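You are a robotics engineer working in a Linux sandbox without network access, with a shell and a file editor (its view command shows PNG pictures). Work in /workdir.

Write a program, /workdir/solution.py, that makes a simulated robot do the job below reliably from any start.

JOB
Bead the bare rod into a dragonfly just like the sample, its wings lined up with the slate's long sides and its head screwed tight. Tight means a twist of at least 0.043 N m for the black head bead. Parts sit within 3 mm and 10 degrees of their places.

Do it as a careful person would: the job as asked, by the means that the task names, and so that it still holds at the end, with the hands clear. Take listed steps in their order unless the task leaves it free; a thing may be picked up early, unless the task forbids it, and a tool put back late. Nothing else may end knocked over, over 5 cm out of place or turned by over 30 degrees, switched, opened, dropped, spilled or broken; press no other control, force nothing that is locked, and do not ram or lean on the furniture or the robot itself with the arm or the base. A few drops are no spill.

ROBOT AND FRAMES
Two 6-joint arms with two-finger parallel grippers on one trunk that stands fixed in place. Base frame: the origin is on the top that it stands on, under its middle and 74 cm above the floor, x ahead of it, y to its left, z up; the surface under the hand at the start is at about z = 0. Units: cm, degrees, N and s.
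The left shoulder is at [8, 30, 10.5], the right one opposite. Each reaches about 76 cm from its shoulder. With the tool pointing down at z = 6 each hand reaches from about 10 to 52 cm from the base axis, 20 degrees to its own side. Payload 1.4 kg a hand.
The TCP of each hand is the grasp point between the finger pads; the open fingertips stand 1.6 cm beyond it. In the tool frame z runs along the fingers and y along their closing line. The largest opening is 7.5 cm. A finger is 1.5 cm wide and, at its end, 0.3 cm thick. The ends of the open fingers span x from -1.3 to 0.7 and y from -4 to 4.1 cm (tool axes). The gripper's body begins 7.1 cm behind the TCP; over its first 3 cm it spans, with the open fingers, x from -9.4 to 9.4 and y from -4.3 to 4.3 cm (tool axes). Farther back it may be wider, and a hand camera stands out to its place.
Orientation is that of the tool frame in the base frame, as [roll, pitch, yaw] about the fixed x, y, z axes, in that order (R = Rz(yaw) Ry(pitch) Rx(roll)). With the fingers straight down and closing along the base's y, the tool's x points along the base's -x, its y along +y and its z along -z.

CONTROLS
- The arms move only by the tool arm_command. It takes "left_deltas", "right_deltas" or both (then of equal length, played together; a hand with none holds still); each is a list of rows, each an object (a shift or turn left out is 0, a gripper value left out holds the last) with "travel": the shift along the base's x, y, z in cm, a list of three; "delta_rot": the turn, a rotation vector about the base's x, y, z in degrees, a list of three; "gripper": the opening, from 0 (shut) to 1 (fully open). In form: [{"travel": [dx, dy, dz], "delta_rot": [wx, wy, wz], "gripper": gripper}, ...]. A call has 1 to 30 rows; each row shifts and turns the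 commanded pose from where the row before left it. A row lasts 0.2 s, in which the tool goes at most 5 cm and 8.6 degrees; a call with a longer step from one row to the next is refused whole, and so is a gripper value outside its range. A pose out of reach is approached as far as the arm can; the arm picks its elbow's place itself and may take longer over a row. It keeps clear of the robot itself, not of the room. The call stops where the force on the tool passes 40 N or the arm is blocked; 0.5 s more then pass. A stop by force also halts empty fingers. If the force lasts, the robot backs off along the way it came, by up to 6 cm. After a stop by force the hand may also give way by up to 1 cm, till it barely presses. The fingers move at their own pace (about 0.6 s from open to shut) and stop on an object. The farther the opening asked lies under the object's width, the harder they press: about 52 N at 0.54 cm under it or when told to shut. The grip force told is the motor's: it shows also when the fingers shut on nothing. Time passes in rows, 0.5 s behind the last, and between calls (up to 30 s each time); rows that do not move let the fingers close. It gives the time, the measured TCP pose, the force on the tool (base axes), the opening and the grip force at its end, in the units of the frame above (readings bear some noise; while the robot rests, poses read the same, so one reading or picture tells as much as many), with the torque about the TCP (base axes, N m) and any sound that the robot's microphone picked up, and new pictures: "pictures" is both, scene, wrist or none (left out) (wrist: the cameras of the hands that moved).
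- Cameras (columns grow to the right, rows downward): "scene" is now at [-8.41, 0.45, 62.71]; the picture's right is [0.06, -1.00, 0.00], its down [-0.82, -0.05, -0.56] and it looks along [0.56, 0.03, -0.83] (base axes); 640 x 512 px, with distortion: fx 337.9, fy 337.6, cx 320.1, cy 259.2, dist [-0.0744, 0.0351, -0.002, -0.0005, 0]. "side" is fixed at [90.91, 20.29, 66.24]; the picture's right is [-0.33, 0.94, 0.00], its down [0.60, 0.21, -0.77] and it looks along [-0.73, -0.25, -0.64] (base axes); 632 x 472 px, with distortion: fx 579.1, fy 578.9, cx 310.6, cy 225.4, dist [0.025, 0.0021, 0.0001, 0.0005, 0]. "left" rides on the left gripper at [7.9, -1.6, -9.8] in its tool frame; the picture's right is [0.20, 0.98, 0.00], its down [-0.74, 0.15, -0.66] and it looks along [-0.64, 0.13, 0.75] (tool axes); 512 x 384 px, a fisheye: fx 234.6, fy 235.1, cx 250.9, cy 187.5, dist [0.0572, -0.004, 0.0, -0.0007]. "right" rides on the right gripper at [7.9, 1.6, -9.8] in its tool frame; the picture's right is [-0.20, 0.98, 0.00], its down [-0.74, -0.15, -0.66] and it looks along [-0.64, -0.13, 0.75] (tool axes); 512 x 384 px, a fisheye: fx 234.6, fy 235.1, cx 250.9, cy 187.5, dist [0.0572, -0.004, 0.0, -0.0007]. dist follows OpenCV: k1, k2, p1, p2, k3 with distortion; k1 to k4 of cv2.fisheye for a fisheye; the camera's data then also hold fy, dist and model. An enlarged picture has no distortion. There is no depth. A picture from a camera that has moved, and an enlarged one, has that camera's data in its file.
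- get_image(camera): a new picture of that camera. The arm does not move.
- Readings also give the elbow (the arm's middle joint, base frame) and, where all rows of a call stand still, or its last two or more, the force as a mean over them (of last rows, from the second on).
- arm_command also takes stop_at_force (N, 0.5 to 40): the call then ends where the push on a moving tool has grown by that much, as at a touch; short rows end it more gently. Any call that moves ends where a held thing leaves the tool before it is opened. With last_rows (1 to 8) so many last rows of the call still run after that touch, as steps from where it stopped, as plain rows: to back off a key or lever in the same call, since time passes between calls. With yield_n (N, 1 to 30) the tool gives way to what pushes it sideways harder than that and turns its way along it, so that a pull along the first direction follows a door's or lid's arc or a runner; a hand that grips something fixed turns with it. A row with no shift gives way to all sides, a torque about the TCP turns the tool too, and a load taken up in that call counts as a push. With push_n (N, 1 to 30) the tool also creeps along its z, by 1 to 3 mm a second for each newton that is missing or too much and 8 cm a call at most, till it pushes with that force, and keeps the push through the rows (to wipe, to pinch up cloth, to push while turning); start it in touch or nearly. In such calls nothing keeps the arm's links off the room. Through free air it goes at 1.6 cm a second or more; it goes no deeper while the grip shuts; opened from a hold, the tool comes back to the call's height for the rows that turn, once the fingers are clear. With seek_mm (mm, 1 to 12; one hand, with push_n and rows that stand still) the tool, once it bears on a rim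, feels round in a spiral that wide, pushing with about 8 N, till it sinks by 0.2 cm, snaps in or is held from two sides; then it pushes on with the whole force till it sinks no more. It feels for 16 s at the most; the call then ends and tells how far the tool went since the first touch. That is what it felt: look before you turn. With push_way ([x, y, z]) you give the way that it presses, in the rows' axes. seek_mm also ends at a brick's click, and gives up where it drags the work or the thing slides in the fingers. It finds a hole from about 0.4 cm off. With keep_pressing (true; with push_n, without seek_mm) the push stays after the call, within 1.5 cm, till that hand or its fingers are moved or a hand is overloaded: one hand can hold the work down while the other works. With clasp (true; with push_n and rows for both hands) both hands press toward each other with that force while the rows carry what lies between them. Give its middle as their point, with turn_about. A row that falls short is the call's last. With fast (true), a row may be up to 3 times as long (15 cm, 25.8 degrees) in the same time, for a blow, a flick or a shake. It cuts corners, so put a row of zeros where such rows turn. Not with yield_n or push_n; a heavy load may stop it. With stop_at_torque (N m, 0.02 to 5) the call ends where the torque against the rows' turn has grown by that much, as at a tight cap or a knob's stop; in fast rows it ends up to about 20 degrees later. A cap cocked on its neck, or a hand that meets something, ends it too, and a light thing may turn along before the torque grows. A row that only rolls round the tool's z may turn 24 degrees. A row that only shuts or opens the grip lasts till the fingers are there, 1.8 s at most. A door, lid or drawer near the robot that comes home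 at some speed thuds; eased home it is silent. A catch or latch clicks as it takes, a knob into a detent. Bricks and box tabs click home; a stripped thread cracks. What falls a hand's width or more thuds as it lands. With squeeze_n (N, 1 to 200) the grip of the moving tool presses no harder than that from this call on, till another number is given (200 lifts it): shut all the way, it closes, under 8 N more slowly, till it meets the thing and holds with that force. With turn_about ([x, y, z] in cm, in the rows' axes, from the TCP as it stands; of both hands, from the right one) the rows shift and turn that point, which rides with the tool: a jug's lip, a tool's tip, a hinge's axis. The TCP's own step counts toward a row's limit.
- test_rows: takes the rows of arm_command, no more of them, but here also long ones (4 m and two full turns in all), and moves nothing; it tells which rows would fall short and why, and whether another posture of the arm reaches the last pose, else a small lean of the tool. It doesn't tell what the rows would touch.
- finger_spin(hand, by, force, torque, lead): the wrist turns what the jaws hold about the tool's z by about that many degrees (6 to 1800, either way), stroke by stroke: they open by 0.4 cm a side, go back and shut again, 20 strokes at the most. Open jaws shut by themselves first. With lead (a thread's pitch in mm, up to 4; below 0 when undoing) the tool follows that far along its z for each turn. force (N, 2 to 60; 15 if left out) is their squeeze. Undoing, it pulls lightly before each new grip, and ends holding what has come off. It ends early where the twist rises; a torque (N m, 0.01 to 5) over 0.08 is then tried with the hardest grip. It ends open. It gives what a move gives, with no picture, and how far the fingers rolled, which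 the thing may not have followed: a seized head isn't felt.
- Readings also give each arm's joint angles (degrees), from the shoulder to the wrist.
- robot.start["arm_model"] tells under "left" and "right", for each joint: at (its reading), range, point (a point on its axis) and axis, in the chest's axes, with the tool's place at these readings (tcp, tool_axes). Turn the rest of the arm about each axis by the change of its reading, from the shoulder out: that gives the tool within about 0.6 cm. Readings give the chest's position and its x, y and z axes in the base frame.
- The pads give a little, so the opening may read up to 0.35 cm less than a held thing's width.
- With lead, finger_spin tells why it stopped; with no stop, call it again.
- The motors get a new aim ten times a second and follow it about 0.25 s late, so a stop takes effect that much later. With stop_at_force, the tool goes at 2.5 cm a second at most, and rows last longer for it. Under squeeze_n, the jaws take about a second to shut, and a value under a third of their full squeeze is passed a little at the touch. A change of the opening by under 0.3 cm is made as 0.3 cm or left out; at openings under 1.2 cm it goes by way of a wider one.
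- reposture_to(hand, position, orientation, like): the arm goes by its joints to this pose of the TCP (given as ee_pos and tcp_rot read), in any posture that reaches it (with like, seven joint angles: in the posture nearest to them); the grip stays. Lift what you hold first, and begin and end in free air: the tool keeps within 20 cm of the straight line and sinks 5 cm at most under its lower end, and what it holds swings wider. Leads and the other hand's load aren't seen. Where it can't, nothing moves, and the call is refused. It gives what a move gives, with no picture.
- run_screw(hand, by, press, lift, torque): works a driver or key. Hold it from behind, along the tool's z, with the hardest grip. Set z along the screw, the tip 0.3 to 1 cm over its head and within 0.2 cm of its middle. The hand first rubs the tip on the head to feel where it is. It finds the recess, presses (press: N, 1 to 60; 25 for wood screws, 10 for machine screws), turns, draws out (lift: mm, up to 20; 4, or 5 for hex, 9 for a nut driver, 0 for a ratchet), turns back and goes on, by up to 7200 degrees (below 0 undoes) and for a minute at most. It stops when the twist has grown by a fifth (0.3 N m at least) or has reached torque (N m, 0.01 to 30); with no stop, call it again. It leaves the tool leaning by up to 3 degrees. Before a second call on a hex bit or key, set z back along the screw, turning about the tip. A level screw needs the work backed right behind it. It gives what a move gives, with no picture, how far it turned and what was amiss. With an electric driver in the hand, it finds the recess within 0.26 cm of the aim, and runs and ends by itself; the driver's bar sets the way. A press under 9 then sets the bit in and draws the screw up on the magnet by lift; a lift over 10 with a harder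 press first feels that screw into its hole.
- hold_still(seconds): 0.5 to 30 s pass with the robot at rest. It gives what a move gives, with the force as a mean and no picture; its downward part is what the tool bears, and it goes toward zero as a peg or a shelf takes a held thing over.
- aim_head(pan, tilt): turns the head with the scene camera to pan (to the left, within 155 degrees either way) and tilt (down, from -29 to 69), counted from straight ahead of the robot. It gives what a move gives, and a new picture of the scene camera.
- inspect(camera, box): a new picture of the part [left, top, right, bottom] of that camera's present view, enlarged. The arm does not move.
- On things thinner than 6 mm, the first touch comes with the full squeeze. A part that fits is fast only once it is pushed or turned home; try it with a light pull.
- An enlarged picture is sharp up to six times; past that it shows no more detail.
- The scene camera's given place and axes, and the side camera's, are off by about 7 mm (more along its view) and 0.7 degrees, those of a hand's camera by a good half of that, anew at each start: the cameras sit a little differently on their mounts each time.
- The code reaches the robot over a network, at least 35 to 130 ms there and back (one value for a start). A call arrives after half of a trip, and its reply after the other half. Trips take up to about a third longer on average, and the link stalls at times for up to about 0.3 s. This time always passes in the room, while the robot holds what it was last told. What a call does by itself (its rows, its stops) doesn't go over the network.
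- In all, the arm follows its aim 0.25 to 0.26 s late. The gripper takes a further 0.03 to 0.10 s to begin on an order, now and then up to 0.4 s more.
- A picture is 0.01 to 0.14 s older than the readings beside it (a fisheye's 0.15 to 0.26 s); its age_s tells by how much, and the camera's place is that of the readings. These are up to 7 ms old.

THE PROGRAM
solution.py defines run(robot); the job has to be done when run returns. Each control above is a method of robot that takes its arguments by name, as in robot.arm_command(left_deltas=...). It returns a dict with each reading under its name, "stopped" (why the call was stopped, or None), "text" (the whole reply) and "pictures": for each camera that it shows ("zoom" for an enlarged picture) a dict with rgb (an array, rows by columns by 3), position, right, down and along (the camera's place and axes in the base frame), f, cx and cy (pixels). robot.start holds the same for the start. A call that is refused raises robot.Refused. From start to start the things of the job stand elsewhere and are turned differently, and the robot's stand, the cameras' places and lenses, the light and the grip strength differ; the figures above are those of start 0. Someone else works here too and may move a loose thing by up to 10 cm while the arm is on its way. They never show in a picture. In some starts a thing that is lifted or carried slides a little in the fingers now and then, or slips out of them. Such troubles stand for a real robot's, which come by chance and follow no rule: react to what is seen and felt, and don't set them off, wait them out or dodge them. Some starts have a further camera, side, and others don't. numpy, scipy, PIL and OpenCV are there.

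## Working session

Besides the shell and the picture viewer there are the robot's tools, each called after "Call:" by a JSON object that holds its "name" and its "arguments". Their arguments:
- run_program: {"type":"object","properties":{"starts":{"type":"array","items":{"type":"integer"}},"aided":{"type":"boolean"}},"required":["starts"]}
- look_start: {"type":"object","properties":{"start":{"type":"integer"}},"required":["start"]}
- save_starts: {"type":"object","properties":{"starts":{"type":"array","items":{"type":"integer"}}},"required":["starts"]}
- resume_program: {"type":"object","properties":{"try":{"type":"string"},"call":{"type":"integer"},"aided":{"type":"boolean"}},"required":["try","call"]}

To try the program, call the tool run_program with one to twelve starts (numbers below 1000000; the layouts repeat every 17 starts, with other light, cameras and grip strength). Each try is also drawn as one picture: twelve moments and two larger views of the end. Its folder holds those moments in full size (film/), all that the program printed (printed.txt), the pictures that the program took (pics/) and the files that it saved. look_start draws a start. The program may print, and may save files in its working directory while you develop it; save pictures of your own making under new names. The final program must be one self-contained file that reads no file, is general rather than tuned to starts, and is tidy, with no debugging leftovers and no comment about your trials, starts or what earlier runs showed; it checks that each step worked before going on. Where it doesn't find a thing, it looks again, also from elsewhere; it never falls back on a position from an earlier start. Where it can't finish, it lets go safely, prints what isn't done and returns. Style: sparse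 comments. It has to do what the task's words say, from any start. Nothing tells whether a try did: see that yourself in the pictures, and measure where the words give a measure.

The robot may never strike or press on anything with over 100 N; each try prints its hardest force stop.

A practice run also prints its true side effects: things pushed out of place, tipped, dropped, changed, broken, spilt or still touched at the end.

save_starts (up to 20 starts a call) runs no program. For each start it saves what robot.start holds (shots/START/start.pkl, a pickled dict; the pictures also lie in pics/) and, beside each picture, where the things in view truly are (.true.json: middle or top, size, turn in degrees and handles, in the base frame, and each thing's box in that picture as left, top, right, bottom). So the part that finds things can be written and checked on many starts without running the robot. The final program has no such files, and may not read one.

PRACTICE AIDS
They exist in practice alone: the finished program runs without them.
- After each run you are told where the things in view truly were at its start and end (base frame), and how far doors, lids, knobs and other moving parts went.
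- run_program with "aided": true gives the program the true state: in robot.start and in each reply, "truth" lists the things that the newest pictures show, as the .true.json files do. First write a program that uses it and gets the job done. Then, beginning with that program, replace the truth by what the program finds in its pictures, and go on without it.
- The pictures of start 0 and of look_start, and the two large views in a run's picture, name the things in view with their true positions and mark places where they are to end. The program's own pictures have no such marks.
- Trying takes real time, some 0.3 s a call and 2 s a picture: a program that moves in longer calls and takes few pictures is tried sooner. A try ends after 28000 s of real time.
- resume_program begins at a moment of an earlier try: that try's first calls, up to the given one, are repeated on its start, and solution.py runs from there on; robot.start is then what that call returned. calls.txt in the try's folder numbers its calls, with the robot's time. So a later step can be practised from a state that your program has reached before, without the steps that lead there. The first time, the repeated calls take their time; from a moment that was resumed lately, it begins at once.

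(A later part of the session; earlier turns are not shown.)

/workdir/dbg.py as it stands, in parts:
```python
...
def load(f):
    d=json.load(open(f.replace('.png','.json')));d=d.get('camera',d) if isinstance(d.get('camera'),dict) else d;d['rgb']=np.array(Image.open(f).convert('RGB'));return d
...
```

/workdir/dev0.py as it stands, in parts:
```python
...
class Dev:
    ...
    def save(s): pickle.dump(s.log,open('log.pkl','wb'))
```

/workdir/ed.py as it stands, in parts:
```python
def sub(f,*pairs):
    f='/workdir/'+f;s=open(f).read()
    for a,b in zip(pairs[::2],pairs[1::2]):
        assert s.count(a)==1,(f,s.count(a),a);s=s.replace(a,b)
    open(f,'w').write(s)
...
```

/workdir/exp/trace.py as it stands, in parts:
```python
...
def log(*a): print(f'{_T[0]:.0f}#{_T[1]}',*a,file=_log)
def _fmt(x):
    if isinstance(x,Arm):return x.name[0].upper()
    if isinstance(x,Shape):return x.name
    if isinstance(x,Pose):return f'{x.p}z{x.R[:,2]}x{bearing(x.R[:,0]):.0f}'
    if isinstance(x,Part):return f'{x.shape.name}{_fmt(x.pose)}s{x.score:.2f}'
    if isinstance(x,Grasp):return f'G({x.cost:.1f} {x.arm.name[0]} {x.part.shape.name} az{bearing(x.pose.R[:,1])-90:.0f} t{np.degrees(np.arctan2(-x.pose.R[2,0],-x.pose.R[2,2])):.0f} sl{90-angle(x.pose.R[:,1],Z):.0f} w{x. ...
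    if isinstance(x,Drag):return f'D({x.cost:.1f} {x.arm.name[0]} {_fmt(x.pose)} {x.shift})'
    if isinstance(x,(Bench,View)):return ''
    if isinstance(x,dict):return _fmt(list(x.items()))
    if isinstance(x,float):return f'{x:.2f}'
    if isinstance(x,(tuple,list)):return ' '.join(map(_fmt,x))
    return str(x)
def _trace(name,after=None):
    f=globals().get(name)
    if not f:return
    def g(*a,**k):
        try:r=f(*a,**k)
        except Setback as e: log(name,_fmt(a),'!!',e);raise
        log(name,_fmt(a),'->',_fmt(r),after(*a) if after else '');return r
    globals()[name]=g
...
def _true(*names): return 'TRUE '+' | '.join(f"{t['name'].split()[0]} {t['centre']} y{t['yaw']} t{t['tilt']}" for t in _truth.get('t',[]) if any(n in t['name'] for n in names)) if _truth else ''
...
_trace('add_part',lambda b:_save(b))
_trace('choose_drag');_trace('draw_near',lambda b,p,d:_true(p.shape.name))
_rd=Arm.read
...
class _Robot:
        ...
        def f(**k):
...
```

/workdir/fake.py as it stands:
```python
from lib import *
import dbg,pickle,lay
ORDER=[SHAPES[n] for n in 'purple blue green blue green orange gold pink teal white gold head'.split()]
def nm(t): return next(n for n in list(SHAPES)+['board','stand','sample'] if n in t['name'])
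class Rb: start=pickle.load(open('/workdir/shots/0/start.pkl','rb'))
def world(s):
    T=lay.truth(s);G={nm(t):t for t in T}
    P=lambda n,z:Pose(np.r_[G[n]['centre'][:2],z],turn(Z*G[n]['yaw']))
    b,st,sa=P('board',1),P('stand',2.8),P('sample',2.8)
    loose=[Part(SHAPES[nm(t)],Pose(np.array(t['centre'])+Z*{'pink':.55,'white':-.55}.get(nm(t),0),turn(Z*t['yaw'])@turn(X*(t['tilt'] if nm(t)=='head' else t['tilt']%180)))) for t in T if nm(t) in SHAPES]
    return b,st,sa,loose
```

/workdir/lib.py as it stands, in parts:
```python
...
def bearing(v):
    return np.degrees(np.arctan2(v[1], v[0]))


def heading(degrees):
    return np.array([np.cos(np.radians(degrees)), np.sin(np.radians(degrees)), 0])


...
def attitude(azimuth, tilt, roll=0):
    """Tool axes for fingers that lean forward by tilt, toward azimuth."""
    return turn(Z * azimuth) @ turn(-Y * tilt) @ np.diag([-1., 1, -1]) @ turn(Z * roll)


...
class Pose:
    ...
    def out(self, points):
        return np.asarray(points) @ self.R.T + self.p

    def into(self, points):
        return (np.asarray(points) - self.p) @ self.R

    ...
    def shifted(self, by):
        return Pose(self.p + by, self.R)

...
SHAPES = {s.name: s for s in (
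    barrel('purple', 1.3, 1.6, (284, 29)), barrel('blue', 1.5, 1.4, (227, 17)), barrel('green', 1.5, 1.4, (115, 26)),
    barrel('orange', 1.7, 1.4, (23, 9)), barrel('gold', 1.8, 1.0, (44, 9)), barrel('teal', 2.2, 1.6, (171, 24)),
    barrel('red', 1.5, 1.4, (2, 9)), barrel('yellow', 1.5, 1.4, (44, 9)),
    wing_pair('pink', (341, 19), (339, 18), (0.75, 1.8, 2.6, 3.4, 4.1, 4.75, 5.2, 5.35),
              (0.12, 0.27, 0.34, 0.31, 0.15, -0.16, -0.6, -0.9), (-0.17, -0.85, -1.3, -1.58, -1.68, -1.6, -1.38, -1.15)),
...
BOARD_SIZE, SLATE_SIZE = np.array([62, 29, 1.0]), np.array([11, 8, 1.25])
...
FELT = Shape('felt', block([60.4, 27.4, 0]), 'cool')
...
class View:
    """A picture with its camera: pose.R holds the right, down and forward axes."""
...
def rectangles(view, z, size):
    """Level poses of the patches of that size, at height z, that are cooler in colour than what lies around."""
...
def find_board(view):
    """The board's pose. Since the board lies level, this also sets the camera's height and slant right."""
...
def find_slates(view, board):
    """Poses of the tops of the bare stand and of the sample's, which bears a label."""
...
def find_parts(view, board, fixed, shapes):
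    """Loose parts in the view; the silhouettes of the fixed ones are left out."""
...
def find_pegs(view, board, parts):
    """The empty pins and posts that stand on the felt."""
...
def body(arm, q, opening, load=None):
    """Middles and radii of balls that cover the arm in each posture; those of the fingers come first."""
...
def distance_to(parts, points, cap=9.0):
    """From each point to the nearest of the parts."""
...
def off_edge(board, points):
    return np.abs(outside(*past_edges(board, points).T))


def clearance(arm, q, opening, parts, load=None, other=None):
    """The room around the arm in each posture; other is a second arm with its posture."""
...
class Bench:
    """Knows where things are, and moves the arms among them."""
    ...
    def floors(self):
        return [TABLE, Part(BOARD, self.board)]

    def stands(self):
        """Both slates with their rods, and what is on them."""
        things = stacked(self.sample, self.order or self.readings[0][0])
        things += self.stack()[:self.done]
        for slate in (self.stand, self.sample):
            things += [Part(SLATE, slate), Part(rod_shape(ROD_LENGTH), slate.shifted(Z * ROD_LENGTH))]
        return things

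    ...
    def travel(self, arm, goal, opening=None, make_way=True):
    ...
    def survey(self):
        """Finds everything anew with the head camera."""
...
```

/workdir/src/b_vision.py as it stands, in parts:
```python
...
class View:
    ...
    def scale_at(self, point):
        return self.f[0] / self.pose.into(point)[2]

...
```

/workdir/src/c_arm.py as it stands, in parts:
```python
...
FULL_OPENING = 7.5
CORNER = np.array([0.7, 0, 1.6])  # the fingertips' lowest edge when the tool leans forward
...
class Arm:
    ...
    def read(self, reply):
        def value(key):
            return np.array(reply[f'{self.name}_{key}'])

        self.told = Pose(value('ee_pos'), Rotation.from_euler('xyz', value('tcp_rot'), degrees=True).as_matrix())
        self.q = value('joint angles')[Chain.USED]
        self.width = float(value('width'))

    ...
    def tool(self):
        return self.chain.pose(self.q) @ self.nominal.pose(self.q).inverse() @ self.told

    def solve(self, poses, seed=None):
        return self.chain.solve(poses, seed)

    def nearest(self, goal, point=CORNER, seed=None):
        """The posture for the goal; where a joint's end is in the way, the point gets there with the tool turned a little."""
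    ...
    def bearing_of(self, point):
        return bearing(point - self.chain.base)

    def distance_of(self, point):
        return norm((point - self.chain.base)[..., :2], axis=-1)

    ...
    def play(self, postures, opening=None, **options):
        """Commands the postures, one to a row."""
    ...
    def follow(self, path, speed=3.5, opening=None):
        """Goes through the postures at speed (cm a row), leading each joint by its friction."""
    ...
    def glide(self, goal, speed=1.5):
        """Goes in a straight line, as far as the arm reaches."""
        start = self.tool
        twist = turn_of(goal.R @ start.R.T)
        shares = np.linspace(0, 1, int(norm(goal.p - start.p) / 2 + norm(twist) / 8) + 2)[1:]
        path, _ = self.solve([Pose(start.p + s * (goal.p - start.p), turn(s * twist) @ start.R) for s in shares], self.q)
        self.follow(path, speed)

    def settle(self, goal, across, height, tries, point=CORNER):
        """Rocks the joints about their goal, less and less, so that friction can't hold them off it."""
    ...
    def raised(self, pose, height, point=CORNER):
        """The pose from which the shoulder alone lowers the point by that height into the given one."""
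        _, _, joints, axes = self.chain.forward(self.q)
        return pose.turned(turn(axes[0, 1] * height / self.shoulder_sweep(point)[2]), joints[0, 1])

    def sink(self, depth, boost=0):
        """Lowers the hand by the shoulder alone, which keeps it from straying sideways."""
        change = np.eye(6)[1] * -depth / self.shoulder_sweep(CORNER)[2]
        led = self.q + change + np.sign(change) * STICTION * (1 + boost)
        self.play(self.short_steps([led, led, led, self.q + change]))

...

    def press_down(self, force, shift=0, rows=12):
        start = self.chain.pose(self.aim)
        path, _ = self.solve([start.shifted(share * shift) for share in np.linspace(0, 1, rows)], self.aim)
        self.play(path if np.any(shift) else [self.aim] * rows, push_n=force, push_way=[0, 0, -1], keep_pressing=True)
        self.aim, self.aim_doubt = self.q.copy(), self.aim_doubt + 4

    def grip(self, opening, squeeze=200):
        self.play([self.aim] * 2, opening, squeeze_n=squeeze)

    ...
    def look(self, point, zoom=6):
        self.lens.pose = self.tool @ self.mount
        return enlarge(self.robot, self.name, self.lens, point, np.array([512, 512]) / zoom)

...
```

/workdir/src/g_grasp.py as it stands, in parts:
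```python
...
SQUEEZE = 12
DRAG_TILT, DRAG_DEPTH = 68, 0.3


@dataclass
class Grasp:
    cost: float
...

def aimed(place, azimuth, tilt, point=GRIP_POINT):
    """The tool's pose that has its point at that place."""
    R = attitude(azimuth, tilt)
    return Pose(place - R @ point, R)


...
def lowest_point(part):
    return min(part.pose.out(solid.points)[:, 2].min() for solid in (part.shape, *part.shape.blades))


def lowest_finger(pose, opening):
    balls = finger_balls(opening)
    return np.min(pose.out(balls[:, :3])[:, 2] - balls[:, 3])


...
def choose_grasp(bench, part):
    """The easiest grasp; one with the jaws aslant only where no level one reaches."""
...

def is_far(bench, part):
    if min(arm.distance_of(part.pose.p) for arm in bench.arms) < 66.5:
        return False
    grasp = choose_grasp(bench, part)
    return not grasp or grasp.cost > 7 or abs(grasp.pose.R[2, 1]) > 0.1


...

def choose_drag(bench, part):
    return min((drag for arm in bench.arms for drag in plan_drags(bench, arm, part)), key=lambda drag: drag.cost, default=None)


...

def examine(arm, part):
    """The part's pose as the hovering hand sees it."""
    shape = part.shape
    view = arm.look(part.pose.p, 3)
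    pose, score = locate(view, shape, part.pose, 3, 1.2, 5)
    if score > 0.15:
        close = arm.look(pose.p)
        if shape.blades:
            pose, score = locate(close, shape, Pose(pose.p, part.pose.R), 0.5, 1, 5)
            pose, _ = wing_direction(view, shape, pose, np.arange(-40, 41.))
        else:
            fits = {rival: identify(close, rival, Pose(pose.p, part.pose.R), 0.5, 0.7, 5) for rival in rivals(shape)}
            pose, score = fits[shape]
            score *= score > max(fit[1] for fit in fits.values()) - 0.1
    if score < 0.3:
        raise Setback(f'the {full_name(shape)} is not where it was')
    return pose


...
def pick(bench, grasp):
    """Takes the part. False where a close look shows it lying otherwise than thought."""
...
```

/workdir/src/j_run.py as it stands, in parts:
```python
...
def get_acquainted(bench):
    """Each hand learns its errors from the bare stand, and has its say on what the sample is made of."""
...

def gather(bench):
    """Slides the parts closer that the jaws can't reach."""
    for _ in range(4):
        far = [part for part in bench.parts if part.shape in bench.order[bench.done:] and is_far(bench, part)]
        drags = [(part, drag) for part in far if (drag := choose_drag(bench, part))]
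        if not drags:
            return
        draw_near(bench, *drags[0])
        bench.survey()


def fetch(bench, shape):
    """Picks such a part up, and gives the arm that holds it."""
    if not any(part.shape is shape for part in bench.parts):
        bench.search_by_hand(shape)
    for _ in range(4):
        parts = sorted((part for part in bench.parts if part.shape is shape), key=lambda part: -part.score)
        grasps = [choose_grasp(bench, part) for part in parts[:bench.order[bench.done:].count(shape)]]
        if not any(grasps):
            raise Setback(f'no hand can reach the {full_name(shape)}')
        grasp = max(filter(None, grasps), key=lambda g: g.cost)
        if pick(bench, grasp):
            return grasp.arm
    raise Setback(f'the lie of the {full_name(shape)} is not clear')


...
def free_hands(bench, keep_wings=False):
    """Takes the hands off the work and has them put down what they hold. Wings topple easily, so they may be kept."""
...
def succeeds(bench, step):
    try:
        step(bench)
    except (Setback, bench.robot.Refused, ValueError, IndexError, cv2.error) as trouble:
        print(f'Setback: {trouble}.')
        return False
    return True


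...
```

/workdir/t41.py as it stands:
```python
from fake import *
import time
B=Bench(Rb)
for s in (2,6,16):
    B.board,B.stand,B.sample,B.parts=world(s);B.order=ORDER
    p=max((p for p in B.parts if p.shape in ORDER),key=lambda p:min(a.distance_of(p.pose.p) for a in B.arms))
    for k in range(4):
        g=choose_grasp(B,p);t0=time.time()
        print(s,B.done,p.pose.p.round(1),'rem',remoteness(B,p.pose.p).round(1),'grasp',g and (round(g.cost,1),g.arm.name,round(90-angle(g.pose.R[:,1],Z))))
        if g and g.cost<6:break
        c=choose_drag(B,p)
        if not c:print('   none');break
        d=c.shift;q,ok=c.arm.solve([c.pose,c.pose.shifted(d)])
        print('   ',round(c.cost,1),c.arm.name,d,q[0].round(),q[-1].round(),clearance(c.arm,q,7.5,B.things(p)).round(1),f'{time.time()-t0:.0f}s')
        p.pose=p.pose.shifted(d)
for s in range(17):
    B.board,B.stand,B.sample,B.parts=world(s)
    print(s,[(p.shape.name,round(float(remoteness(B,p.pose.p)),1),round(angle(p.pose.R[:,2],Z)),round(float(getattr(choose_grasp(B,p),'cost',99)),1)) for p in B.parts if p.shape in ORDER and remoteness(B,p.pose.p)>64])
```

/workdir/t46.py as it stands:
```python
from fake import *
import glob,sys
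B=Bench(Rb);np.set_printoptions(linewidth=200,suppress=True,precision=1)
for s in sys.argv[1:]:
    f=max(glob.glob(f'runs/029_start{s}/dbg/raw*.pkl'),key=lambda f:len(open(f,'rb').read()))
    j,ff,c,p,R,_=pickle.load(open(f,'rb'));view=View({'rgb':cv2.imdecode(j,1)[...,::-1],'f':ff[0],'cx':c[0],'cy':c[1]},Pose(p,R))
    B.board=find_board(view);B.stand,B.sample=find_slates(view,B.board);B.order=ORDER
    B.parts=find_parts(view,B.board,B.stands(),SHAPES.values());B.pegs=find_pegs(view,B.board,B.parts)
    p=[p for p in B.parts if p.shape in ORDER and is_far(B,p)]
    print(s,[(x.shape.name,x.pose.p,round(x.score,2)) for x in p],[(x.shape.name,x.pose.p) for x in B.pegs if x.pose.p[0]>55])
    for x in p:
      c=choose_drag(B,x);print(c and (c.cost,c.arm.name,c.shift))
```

View /workdir/v/m.png

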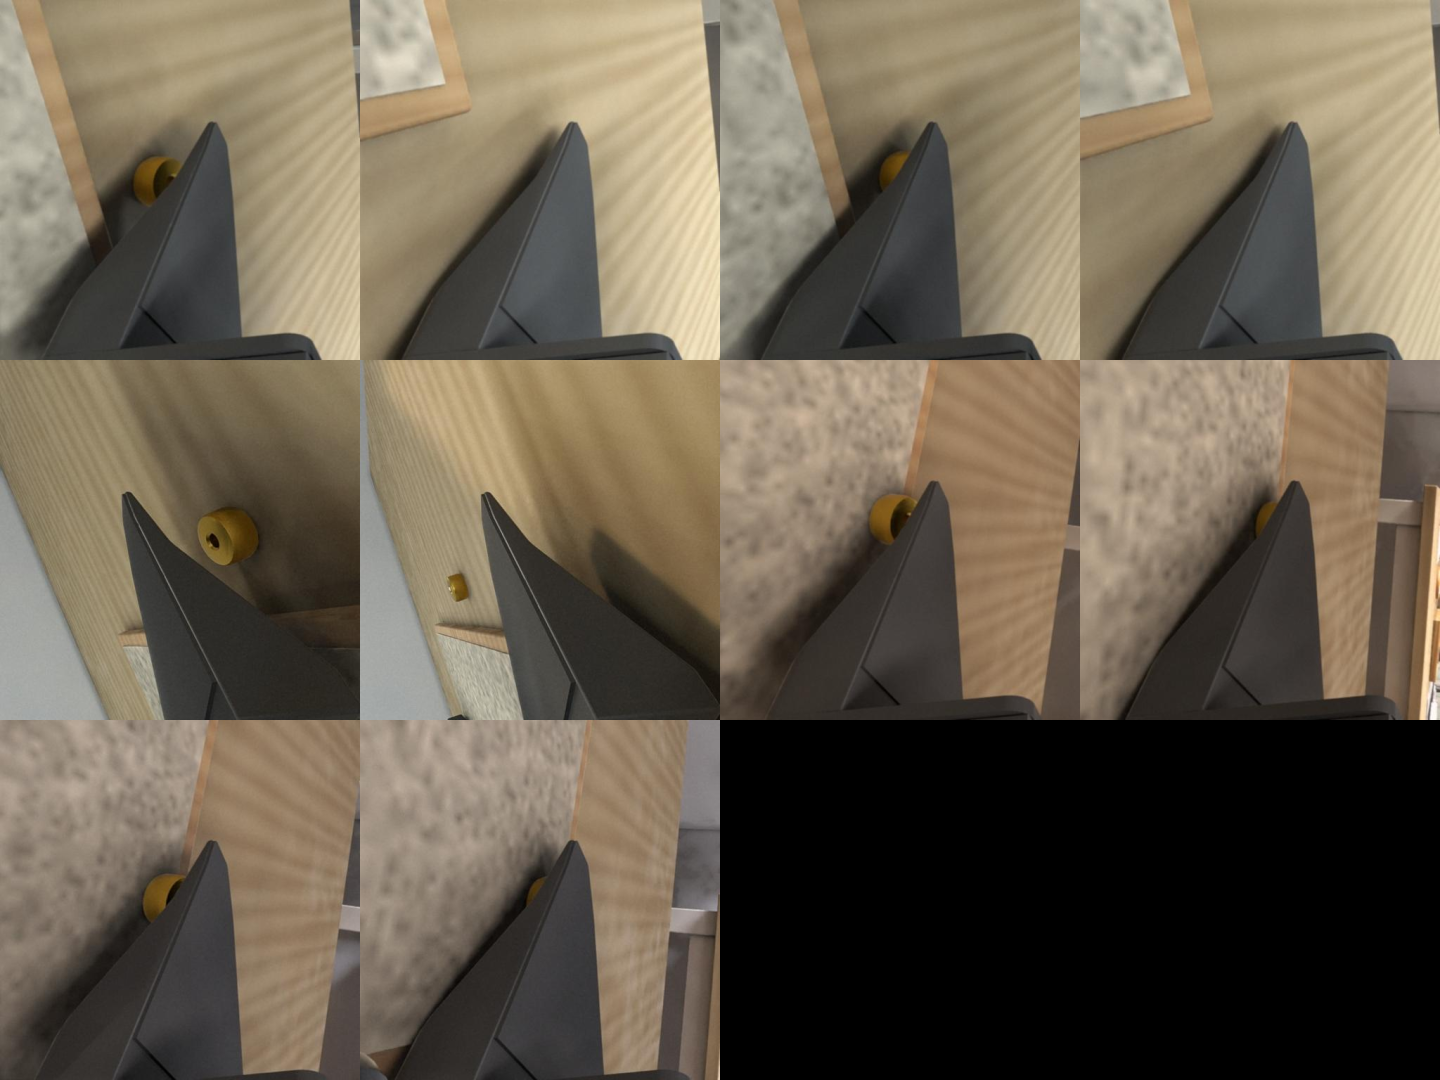

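```bash
cd /workdir && tail -3 runs/030_start2/log.txt | cut -c1-200; tail -2 runs/030_start2/moves.txt | cut -c1-200; cat > /tmp/e7.py <<'E'
from ed import *
s=open('src/g_grasp.py').read()
a,b=s.index('def is_far('),s.index('def examine(')
s=s[:a]+s[b:]
a,b=s.index('@dataclass\nclass Drag'),s.index('def aimed(')
s=(s[:a]+s[b:]).replace('DRAG_TILT, DRAG_DEPTH = 68, 0.3\n','')
open('src/g_grasp.py','w').write(s)
open('src/g_slide.py','w').write('''# ---------------------------------------------------------------- sliding far parts into reach


@dataclass
class Slide:
    cost: float
    arm: Arm
    part: Part
    pose: Pose
    shift: np.ndarray


def is_far(bench, part):
    if min(arm.distance_of(part.pose.p) for arm in bench.arms) < 66.5:
        return False
    grasp = choose_grasp(bench, part)
    return not grasp or grasp.cost > 7 or abs(grasp.pose.R[2, 1]) > 0.1


def remoteness(bench, places):
    """How far each place is from the nearest arm that has no stand in its way."""
    distances = []
    for arm in bench.arms:
        line = np.linspace(arm.chain.base, places + 6 * Z, 30)
        distances.append(arm.distance_of(places) + np.maximum(0, 7 - distance_to(bench.stands(), line).min(0)))
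    return np.min(distances, 0)


def touches(arm, part):
    """How the lower finger of the rolled hand can move the part: the tool's pose, the way, the run-up and a cost."""
    floor = lowest_point(part)
    for azimuth in arm.bearing_of(part.pose.p) + np.arange(-44, 45, 4):
        for side in (1, -1):
            for R in (attitude(azimuth, tilt, side * roll) for tilt in (52, 58, 64) for roll in (65, 78, 90)):
                way, edge = heading(bearing(R[:, 0])), CORNER + [0, -side * FULL_OPENING / 2, -1.3]
                pose = Pose(part.pose.p - (part.shape.radius + 1.2) * way - R @ edge, R)
                yield pose.shifted(Z * (floor - lowest_finger(pose, FULL_OPENING))), way, 1.2, abs(R[2, 0])
            R, back = attitude(azimuth, 68, side * 90), [-0.3, -side * (FULL_OPENING / 2 + 0.6), 0.6]
            for way in range(80, 281, 4):
                yield Pose(part.pose.p + Z * (part.pose.p[2] - floor) - R @ back, R), heading(way), 0, 4


def plan_slides(bench, arm, part):
    poses, ways, run_ups, extras = map(np.array, zip(*touches(arm, part)))
    things, slides, worst, alive = bench.things(part), [], np.zeros(len(poses)), np.arange(len(poses))
    least = min(distance_to(things, part.pose.p), off_edge(bench.board, part.pose.p), part.shape.radius + 1.2) - 0.2
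    for length in np.arange(0, 14, 1.5):
        q, ok = arm.solve([poses[k].shifted(length * ways[k]) for k in alive])
        places = part.pose.p + np.maximum(0, length - run_ups[alive, None]) * ways[alive]
        middles, radii = body(arm, q, FULL_OPENING)
        room, slack = clearance(arm, q, FULL_OPENING, things), np.maximum(arm.slack(q), 1)
        ok &= np.all(distance_to(bench.floors(), middles) - radii > np.where(radii > 1.2, 0.9, -0.15), 1) & (room > 1.8)
        ok &= (np.minimum(distance_to(things, places), off_edge(bench.board, places)) > least) & (slack > 4)
        worst[alive] = np.maximum(worst[alive], 2 * np.maximum(0, 3 - room) + 20 / slack)
        costs = np.maximum(63, remoteness(bench, places)) + length / 20 + (worst + extras)[alive]
        alive = alive[ok]
        slides += [Slide(cost, arm, part, poses[k], length * ways[k]) for cost, k in zip(costs[ok], alive) if length > 2]
        if not len(alive):
            break
    return slides


def choose_slide(bench, part):
    return min((slide for arm in bench.arms for slide in plan_slides(bench, arm, part)), key=lambda s: s.cost, default=None)


def slide_closer(bench, slide):
    arm = slide.arm
    bench.travel(arm, arm.nearest(slide.pose.shifted(4 * Z)), FULL_OPENING)
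    pose = slide.pose.shifted(examine(arm, slide.part).p - slide.part.pose.p)
    arm.settle(arm.raised(pose, 2.5), 0.3, 0.8, 3)
    for boost in (-0.1, 0.2, 0.5, 0.8, 1.1):
        height = (arm.tool.out(CORNER) - pose.out(CORNER))[2]
        if height > -0.1:
            arm.sink(height + 0.2, boost)
    path, _ = arm.solve([arm.tool.shifted(share * slide.shift - 0.7 * Z) for share in np.linspace(0, 1, 10)], arm.q)
    arm.follow(path, 0.5)
    arm.sink(-2.5)
    arm.glide(arm.raised(arm.tool, 2.5))


def gather(bench):
    """Slides the parts closer that are too far off for the jaws."""
    for _ in range(5):
        far = [part for part in bench.parts if part.shape in bench.order[bench.done:] and is_far(bench, part)]
        slide = next(filter(None, (choose_slide(bench, part) for part in far)), None)
        if not slide:
            return
        slide_closer(bench, slide)
        bench.survey()
''')
s=open('src/j_run.py').read()
open('src/j_run.py','w').write(s[:s.index('def gather(')]+s[s.index('def fetch('):])
s=open('src/c_arm.py').read()
open('src/c_arm.py','w').write(s[:s.index('    def press_down(')]+'''    def press_down(self, force):
        self.play([self.aim] * 12, push_n=force, push_way=[0, 0, -1], keep_pressing=True)
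        self.aim_doubt += 4

'''+s[s.index('    def grip('):])
sub('exp/trace.py',"_trace('choose_drag');_trace('draw_near',lambda b,p,d:_true(p.shape.name))","_trace('slide_closer',lambda b,d:_true(d.part.shape.name))","isinstance(x,Drag)","isinstance(x,Slide)")
sub('t41.py','choose_drag','choose_slide','p.pose.shifted(d)','p.pose.shifted(d*.6)')
sub('t46.py','choose_drag','choose_slide')
E
PYTHONPATH=. python /tmp/e7.py; sed -i '/^for s in range(17)/,$d' t41.py; cat > exp/drag.py <<'E'
_fo=Arm.follow
def _snap(arm):
    point=np.array([-.3,-np.sign(arm.tool.R[2,1])*4.35,.6])
    v=arm.look(arm.tool.out(point),3);Image.fromarray((v.rgb*255).astype(np.uint8)).save(f'dbg/{v.call:04d}_000.jpg')
    log('press',arm.tool.out(point),arm.force,arm.width,_true('gold'))
def _p(arm,path,speed=3.5,opening=None):
    if speed==.5:_snap(arm)
    _fo(arm,path,speed,opening)
    if speed==.5:_snap(arm)
Arm.follow=_p
def work(bench):
    free_hands(bench);bench.survey()
    if not bench.order:get_acquainted(bench)
    gather(bench)
    pick(bench,choose_grasp(bench,max(bench.parts,key=lambda p:p.pose.p[0]*(p.shape.name=='gold'))))
def succeeds(b,s):
    import traceback
    try:s(b)
    except Exception as e:print(traceback.format_exc(limit=-3)[-500:])
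    return True
E
python build.py exp/trace.py exp/drag.py; OMP_NUM_THREADS=1 python t41.py;  OMP_NUM_THREADS=1 python t46.py 16 19 | grep -v gold
```

```text
218#114 press [72.02  3.05  1.05] [-2.8  3.   4.2] 7.48 TRUE gold [27.4, 3.3, 1.5] y-46.0 t0 | gold [72.1, 5.2, 0.5] y-130.0 t180
220#115 draw_near  gold[72.92  3.82  0.35]z[ 0. -0.  1.]x0s1.09 D(76.4 l [74.37  4.09  5.09]z[ 0.91 -0.15 -0.37]x81 [-1.32 -2.7   0.  ]) -> None TRUE gold [27.4, 3.3, 1.5] y-46.0 t0 | gold [72.1, 5.2,
233#131 end
222#116 r travel/follow/_play q [-13.  -55.  123.   64.4  90.6  -0.3] q-aim [-3.5 -3.4  7.4 -2.5  0.1  0.4] c [ 22.21 -34.06  19.81] w 7.5 f [ 1.  2. -1.] dm [0.04 0.01 0.01]
232#118 l travel/follow/_play q [ -0.1 -54.8 115.4  66.4  97.5   7.1] q-aim [13.2 -3.3  1.3  0.4  9.5  9. ] c [22.12 31.46 22.8 ] w 7.5 f [-1. -1. -1.] dm [ 0.03  0.02 -0.01]
2 0 [71.3  4.5  0.5] rem 73.8 grasp (np.float64(27.9), 'left', -24)
    74.0 right [ -0.47 -13.49   0.  ] [26. 74. 39. -0. 96. 92.] [ 13.  58.  70. -16.  84.  87.] [3.5 5.2] 2s
2 0 [71.  -3.6  0.5] rem 70.2 grasp (np.float64(26.8), 'right', 24)
    70.3 right [ -1.41 -13.43   0.  ] [16. 65. 56. -8. 77. 85.] [  2.  56.  74. -15.  64.  79.] [5.2 5.2] 2s
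2 0 [ 70.2 -11.7   0.5] rem 66.8 grasp (np.float64(1.0), 'right', 0)
6 0 [74.9  2.5  1. ] rem 76.2 grasp None
   none
16 0 [69.1 -1.7  1.5] rem 69.2 grasp (np.float64(14.2), 'right', -8)
    66.0 right [-7.74  9.17  0.  ] [14. 74. 33. 11. 66. 78.] [25. 58. 65. -7. 76. 83.] [4.4 2.3] 4s
16 0 [64.5  3.8  1.5] rem 66.3 grasp (np.float64(0.5), 'left', 0)
(np.float64(68.4304843233736), 'right', array([-4.6,  5.9,  0. ]))
(np.float64(74.8335950494919), 'right', array([ -0.5, -13.5,   0. ]))
```

```bash
cd /workdir && cat > t47.py <<'E'
from fake import *
import resource;resource.setrlimit(resource.RLIMIT_AS,(4e9.__int__(),)*2)
B=Bench(Rb)
j,ff,c,p,R,_=pickle.load(open('runs/030_start2/dbg/raw131.pkl','rb'));view=View({'rgb':cv2.imdecode(j,1)[...,::-1],'f':ff[0],'cx':c[0],'cy':c[1]},Pose(p,R))
print(rectangles(view, BOARD_SIZE[2], np.ptp(FELT.points, axis=0)))
B.board=find_board(view);B.stand,B.sample=find_slates(view,B.board);B.order=ORDER
B.parts=find_parts(view,B.board,B.stands(),SHAPES.values());B.pegs=find_pegs(view,B.board,B.parts)
print([(p.shape.name,p.pose.p.round(1)) for p in B.parts])
E
python t47.py 2>&1 | tail -12; grep -c survey runs/030_start2/log.txt
```

```text
  File "/workdir/lib.py", line 893, in find_slates
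    pose, score = fit_slate(view, level(guess, SLATE_TOP))
                  ~~~~~~~~~^^^^^^^^^^^^^^^^^^^^^^^^^^^^^^^
  File "/workdir/lib.py", line 884, in fit_slate
    pose, score = refine(view, SLATE, pose, pose, 0.05, (1, 1, 5), slack=slack)
                  ~~~~~~^^^^^^^^^^^^^^^^^^^^^^^^^^^^^^^^^^^^^^^^^^^^^^^^^^^^^^^
  File "/workdir/lib.py", line 394, in refine
    gaps, clarity = find_edges(view, shape, pixels, normals, span)
                    ~~~~~~~~~~^^^^^^^^^^^^^^^^^^^^^^^^^^^^^^^^^^^^
  File "/workdir/lib.py", line 372, in find_edges
    steps = np.arange(-span - 3, span + 3.1, 0.5)
numpy._core._exceptions._ArrayMemoryError: Unable to allocate 58.0 GiB for an array with shape (7786389379,) and data type float64
4
```

```bash
cd /workdir && cat > /tmp/e8.py <<'E'
from ed import *
sub('src/b_vision.py','return self.f[0] / self.pose.into(point)[2]','return self.f[0] / max(5, self.pose.into(point)[2])')
sub('src/j_run.py','except (Setback, bench.robot.Refused, ValueError, IndexError, cv2.error) as trouble:','except Exception as trouble:  # a refused call or a fit that goes astray calls for a fresh look as well')
E
PYTHONPATH=. python /tmp/e8.py; python build.py exp/trace.py exp/drag.py; python t47.py 2>&1 | tail -1 | cut -c1-200
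```

```text
[('green', array([53.4, -6.7,  1.6])), ('pink', array([38.6, 13. ,  2.8])), ('red', array([22.2, -2.1,  1.6])), ('gold', array([27.7,  2.6,  1.3])), ('purple', array([56.8,  6.3,  1.7])), ('yellow', a
```

Call:
{"name": "run_program", "arguments": {"starts": [2,19,36,16,33], "aided": true}}

```text
start 2: the program ran to its end; ended at 249 s after 141 calls; force stops 1, the hardest at 40 N; side effects: dragonfly board is still touched; picture: runs/031_start2/film.png
truly, at the start (base frame, cm): slate rod stand middle [37.5, 5.5, 9.5], turned 0.0 degrees; purple bead middle [56.3, 7.4, 1.8], turned -149.0 degrees; blue bead middle [17.8, 6.9, 1.7], turned -101.0 degrees; green bead middle [17.9, -5.0, 1.7], turned 30.0 degrees; blue bead middle [37.6, -0.7, 1.7], turned -18.0 degrees; green bead middle [53.2, -5.6, 1.7], turned 130.0 degrees; orange bead middle [52.7, 8.1, 1.7], turned -111.0 degrees; gold spacer bead middle [27.4, 3.3, 1.5], turned -46.0 degrees; pink wing pair middle [38.3, 13.8, 2.2], turned 10.0 degrees; large teal bead middle [25.6, -5.5, 1.8], turned 95.0 degrees; white wing pair middle [20.5, 16.0, 3.5], turned 0.0 degrees; gold spacer bead middle [71.3, 4.5, 0.5], turned -130.0 degrees; black head bead middle [46.4, -6.9, 2.0], turned 126.0 degrees; sample dragonfly middle [54.0, 15.5, 10.2], turned 0.0 degrees; cream bead board middle [37.5, 6.5, 1.5], turned 0.0 degrees; yellow bead middle [54.0, 4.0, 1.7], turned 0.0 degrees
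truly, at the end (base frame, cm): slate rod stand middle [37.5, 5.5, 9.5], turned 0.0 degrees; purple bead middle [56.3, 7.4, 1.8], turned -149.0 degrees; blue bead middle [17.8, 6.9, 1.7], turned -101.0 degrees; green bead middle [17.9, -5.0, 1.7], turned 30.0 degrees; blue bead middle [37.6, -0.7, 1.7], turned -18.0 degrees; green bead middle [53.2, -5.6, 1.7], turned 130.0 degrees; orange bead middle [52.7, 8.1, 1.7], turned -111.0 degrees; gold spacer bead middle [27.4, 3.3, 1.5], turned -46.0 degrees; pink wing pair middle [38.3, 13.8, 2.2], turned 10.0 degrees; large teal bead middle [25.6, -5.5, 1.8], turned 95.0 degrees; white wing pair middle [20.5, 16.0, 3.5], turned 0.0 degrees; gold spacer bead middle [71.7, 4.7, 0.5], turned -128.0 degrees; black head bead middle [46.4, -6.9, 2.0], turned 126.0 degrees; yellow bead middle [54.0, 4.0, 1.7], turned 0.0 degrees; sample dragonfly middle [54.0, 15.5, 10.2], turned 0.0 degrees; cream bead board middle [37.5, 6.5, 1.5], turned 0.0 degrees
 change]))
    ~~~~~~~~~^^^^^^^^^^^^^^^^^^^^^^^^^^^^^^^^^^^^^^^^^^^^^^^^^^^^
  File "solution.py", line 2219, in _play
    try:return _pl(self,P,*a,**k)
               ~~~^^^^^^^^^^^^^^^
  File "solution.py", line 656, in play
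    raise Setback(f'the {self.name} arm was held up: {stopped}')
<run_path>.Setback: the right arm was held up: stopped in row 3 (right hand): the force on the tool passed its limit at 40 N (the readings are from after the stop); the commanded pose is now the measured one

The dragonfly is finished.
time [249.2, 141] done 0

start 19: the program ran to its end; ended at 351 s after 215 calls; force stops 0; side effects: dfly sample is still touched; picture: runs/031_start19/film.png
truly, at the start (base frame, cm): slate rod stand middle [37.5, 5.5, 9.5], turned 0.0 degrees; purple bead middle [56.3, 7.4, 1.8], turned -149.0 degrees; blue bead middle [17.8, 6.9, 1.7], turned -101.0 degrees; green bead middle [17.9, -5.0, 1.7], turned 30.0 degrees; blue bead middle [37.6, -0.7, 1.7], turned -18.0 degrees; green bead middle [53.2, -5.6, 1.7], turned 130.0 degrees; orange bead middle [52.7, 8.1, 1.7], turned -111.0 degrees; gold spacer bead middle [27.4, 3.3, 1.5], turned -46.0 degrees; pink wing pair middle [38.3, 13.8, 2.2], turned 10.0 degrees; large teal bead middle [25.6, -5.5, 1.8], turned 95.0 degrees; white wing pair middle [20.5, 16.0, 3.5], turned 0.0 degrees; gold spacer bead middle [71.3, 4.5, 0.5], turned -130.0 degrees; black head bead middle [46.4, -6.9, 2.0], turned 126.0 degrees; sample dragonfly middle [54.0, 15.5, 10.2], turned 0.0 degrees; cream bead board middle [37.5, 6.5, 1.5], turned 0.0 degrees; yellow bead middle [54.0, 4.0, 1.7], turned 0.0 degrees
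truly, at the end (base frame, cm): slate rod stand middle [37.5, 5.5, 9.5], turned 0.0 degrees; purple bead middle [56.3, 7.4, 1.8], turned -149.0 degrees; blue bead middle [17.8, 6.9, 1.7], turned -101.0 degrees; green bead middle [17.9, -5.0, 1.7], turned 30.0 degrees; blue bead middle [37.6, -0.7, 1.7], turned -18.0 degrees; green bead middle [53.2, -5.6, 1.7], turned 130.0 degrees; orange bead middle [52.7, 8.1, 1.7], turned -111.0 degrees; gold spacer bead middle [27.4, 3.3, 1.5], turned -46.0 degrees; pink wing pair middle [38.3, 13.8, 2.2], turned 10.0 degrees; large teal bead middle [25.6, -5.5, 1.8], turned 95.0 degrees; white wing pair middle [20.5, 16.0, 3.5], turned 0.0 degrees; gold spacer bead middle [71.9, 3.3, 0.5], turned -127.0 degrees; black head bead middle [46.4, -6.9, 2.0], turned 126.0 degrees; yellow bead middle [54.0, 4.0, 1.7], turned 0.0 degrees; sample dragonfly middle [53.9, 15.4, 10.2], turned -2.0 degrees; cream bead board middle [37.5, 6.5, 1.5], turned 0.0 degrees
Traceback (most recent call last):
  File "solution.py", line 1435, in pick
    thing = close_in(arm, shape, thing, wanted)
  File "solution.py", line 2152, in g
    try:r=f(*a,**k)
          ~^^^^^^^^
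  File "solution.py", line 1413, in close_in
    raise Setback(f'the fingers could not be brought round the {full_name(shape)}')
<run_path>.Setback: the fingers could not be brought round the gold bead

The dragonfly is finished.
time [350.7, 215] done 0

start 36: the program ran to its end; ended at 286 s after 161 calls; force stops 0; side effects: dfly gold is still touched; picture: runs/031_start36/film.png
truly, at the start (base frame, cm): slate rod stand middle [37.5, 5.5, 9.5], turned 0.0 degrees; purple bead middle [56.3, 7.4, 1.8], turned -149.0 degrees; blue bead middle [17.8, 6.9, 1.7], turned -101.0 degrees; green bead middle [17.9, -5.0, 1.7], turned 30.0 degrees; blue bead middle [37.6, -0.7, 1.7], turned -18.0 degrees; green bead middle [53.2, -5.6, 1.7], turned 130.0 degrees; orange bead middle [52.7, 8.1, 1.7], turned -111.0 degrees; gold spacer bead middle [27.4, 3.3, 1.5], turned -46.0 degrees; pink wing pair middle [38.3, 13.8, 2.2], turned 10.0 degrees; large teal bead middle [25.6, -5.5, 1.8], turned 95.0 degrees; white wing pair middle [20.5, 16.0, 3.5], turned 0.0 degrees; gold spacer bead middle [71.3, 4.5, 0.5], turned -130.0 degrees; black head bead middle [46.4, -6.9, 2.0], turned 126.0 degrees; sample dragonfly middle [54.0, 15.5, 10.2], turned 0.0 degrees; cream bead board middle [37.5, 6.5, 1.5], turned 0.0 degrees; yellow bead middle [54.0, 4.0, 1.7], turned 0.0 degrees
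truly, at the end (base frame, cm): slate rod stand middle [37.5, 5.5, 9.5], turned 0.0 degrees; purple bead middle [56.3, 7.4, 1.8], turned -149.0 degrees; blue bead middle [17.8, 6.9, 1.7], turned -101.0 degrees; green bead middle [17.9, -5.0, 1.7], turned 30.0 degrees; blue bead middle [37.6, -0.7, 1.7], turned -18.0 degrees; green bead middle [53.2, -5.6, 1.7], turned 130.0 degrees; orange bead middle [52.7, 8.1, 1.7], turned -111.0 degrees; gold spacer bead middle [27.4, 3.3, 1.5], turned -46.0 degrees; pink wing pair middle [38.3, 13.8, 2.2], turned 10.0 degrees; large teal bead middle [25.6, -5.5, 1.8], turned 95.0 degrees; white wing pair middle [20.5, 16.0, 3.5], turned 0.0 degrees; gold spacer bead middle [68.5, -15.4, 4.0], turned -126.0 degrees; black head bead middle [46.4, -6.9, 2.0], turned 126.0 degrees; yellow bead middle [54.0, 4.0, 1.7], turned 0.0 degrees; sample dragonfly middle [54.0, 15.5, 10.2], turned 0.0 degrees; cream bead board middle [37.5, 6.5, 1.5], turned 0.0 degrees
The dragonfly is finished.
time [285.7, 161] done 0

start 16: the program ran to its end; ended at 121 s after 76 calls; force stops 0; side effects: dfly gold is still touched; picture: runs/031_start16/film.png
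truly, at the start (base frame, cm): slate rod stand middle [39.9, 6.1, 9.5], turned -3.0 degrees; purple bead middle [54.4, 9.1, 1.8], turned 5.0 degrees; blue bead middle [23.8, 7.7, 1.7], turned 54.0 degrees; green bead middle [23.2, -7.3, 0.7], turned 92.0 degrees; blue bead middle [14.1, 3.4, 1.7], turned 146.0 degrees; green bead middle [37.9, -1.2, 1.7], turned -42.0 degrees; orange bead middle [38.0, 13.4, 1.7], turned -20.0 degrees; gold spacer bead middle [48.3, 9.1, 1.5], turned 18.0 degrees; pink wing pair middle [30.7, 9.2, 2.2], turned 104.0 degrees; large teal bead middle [32.1, -3.9, 1.8], turned 69.0 degrees; white wing pair middle [23.5, 17.5, 3.5], turned -3.0 degrees; gold spacer bead middle [69.1, -1.7, 1.5], turned -39.0 degrees; black head bead middle [60.3, -8.0, 2.0], turned -163.0 degrees; sample dragonfly middle [56.9, 15.3, 10.2], turned -3.0 degrees; cream bead board middle [40.0, 7.1, 1.5], turned -3.0 degrees; yellow bead middle [56.3, 3.8, 1.7], turned -3.0 degrees
truly, at the end (base frame, cm): slate rod stand middle [39.9, 6.1, 9.5], turned -3.0 degrees; purple bead middle [54.4, 9.1, 1.8], turned 5.0 degrees; blue bead middle [23.8, 7.7, 1.7], turned 54.0 degrees; green bead middle [23.2, -7.3, 0.7], turned 92.0 degrees; blue bead middle [14.1, 3.4, 1.7], turned 146.0 degrees; green bead middle [37.9, -1.2, 1.7], turned -42.0 degrees; orange bead middle [38.0, 13.4, 1.7], turned -20.0 degrees; gold spacer bead middle [48.3, 9.1, 1.5], turned 18.0 degrees; pink wing pair middle [30.7, 9.2, 2.2], turned 104.0 degrees; large teal bead middle [32.1, -3.9, 1.8], turned 69.0 degrees; white wing pair middle [23.5, 17.5, 3.5], turned -3.0 degrees; gold spacer bead middle [64.5, 3.0, 4.7], turned -37.0 degrees; black head bead middle [60.3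, -8.0, 2.0], turned -163.0 degrees; yellow bead middle [56.3, 3.8, 1.7], turned -3.0 degrees; sample dragonfly middle [56.9, 15.3, 10.2], turned -3.0 degrees; cream bead board middle [40.0, 7.1, 1.5], turned -3.0 degrees
The dragonfly is finished.
time [121.1, 76] done 0

start 33: the program ran to its end; ended at 94 s after 60 calls; force stops 1, the hardest at 40 N; side effects: dragonfly board is still touched; picture: runs/031_start33/film.png
truly, at the start (base frame, cm): slate rod stand middle [39.9, 6.1, 9.5], turned -3.0 degrees; purple bead middle [54.4, 9.1, 1.8], turned 5.0 degrees; blue bead middle [23.8, 7.7, 1.7], turned 54.0 degrees; green bead middle [23.2, -7.3, 0.7], turned 92.0 degrees; blue bead middle [14.1, 3.4, 1.7], turned 146.0 degrees; green bead middle [37.9, -1.2, 1.7], turned -42.0 degrees; orange bead middle [38.0, 13.4, 1.7], turned -20.0 degrees; gold spacer bead middle [48.3, 9.1, 1.5], turned 18.0 degrees; pink wing pair middle [30.7, 9.2, 2.2], turned 104.0 degrees; large teal bead middle [32.1, -3.9, 1.8], turned 69.0 degrees; white wing pair middle [23.5, 17.5, 3.5], turned -3.0 degrees; gold spacer bead middle [69.1, -1.7, 1.5], turned -39.0 degrees; black head bead middle [60.3, -8.0, 2.0], turned -163.0 degrees; sample dragonfly middle [56.9, 15.3, 10.2], turned -3.0 degrees; cream bead board middle [40.0, 7.1, 1.5], turned -3.0 degrees; yellow bead middle [56.3, 3.8, 1.7], turned -3.0 degrees
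truly, at the end (base frame, cm): slate rod stand middle [39.9, 6.1, 9.5], turned -3.0 degrees; purple bead middle [54.4, 9.1, 1.8], turned 5.0 degrees; blue bead middle [23.8, 7.7, 1.7], turned 54.0 degrees; green bead middle [23.2, -7.3, 0.7], turned 92.0 degrees; blue bead middle [14.1, 3.4, 1.7], turned 146.0 degrees; green bead middle [37.9, -1.2, 1.7], turned -42.0 degrees; orange bead middle [38.0, 13.4, 1.7], turned -20.0 degrees; gold spacer bead middle [48.3, 9.1, 1.5], turned 18.0 degrees; pink wing pair middle [30.7, 9.2, 2.2], turned 104.0 degrees; large teal bead middle [32.1, -3.9, 1.8], turned 69.0 degrees; white wing pair middle [23.5, 17.5, 3.5], turned -3.0 degrees; gold spacer bead middle [65.9, 2.8, 1.5], turned -33.0 degrees; black head bead middle [60.3, -8.0, 2.0], turned -163.0 degrees; yellow bead middle [56.3, 3.8, 1.7], turned -3.0 degrees; sample dragonfly middle [56.9, 15.3, 10.2], turned -3.0 degrees; cream bead board middle [40.0, 7.1, 1.5], turned -3.0 degrees
 + change]))
    ~~~~~~~~~^^^^^^^^^^^^^^^^^^^^^^^^^^^^^^^^^^^^^^^^^^^^^^^^^^^^
  File "solution.py", line 2219, in _play
    try:return _pl(self,P,*a,**k)
               ~~~^^^^^^^^^^^^^^^
  File "solution.py", line 656, in play
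    raise Setback(f'the {self.name} arm was held up: {stopped}')
<run_path>.Setback: the left arm was held up: stopped in row 3 (left hand): the force on the tool passed its limit at 40 N (the readings are from after the stop); the commanded pose is now the measured one

The dragonfly is finished.
time [93.5, 60] done 0
```

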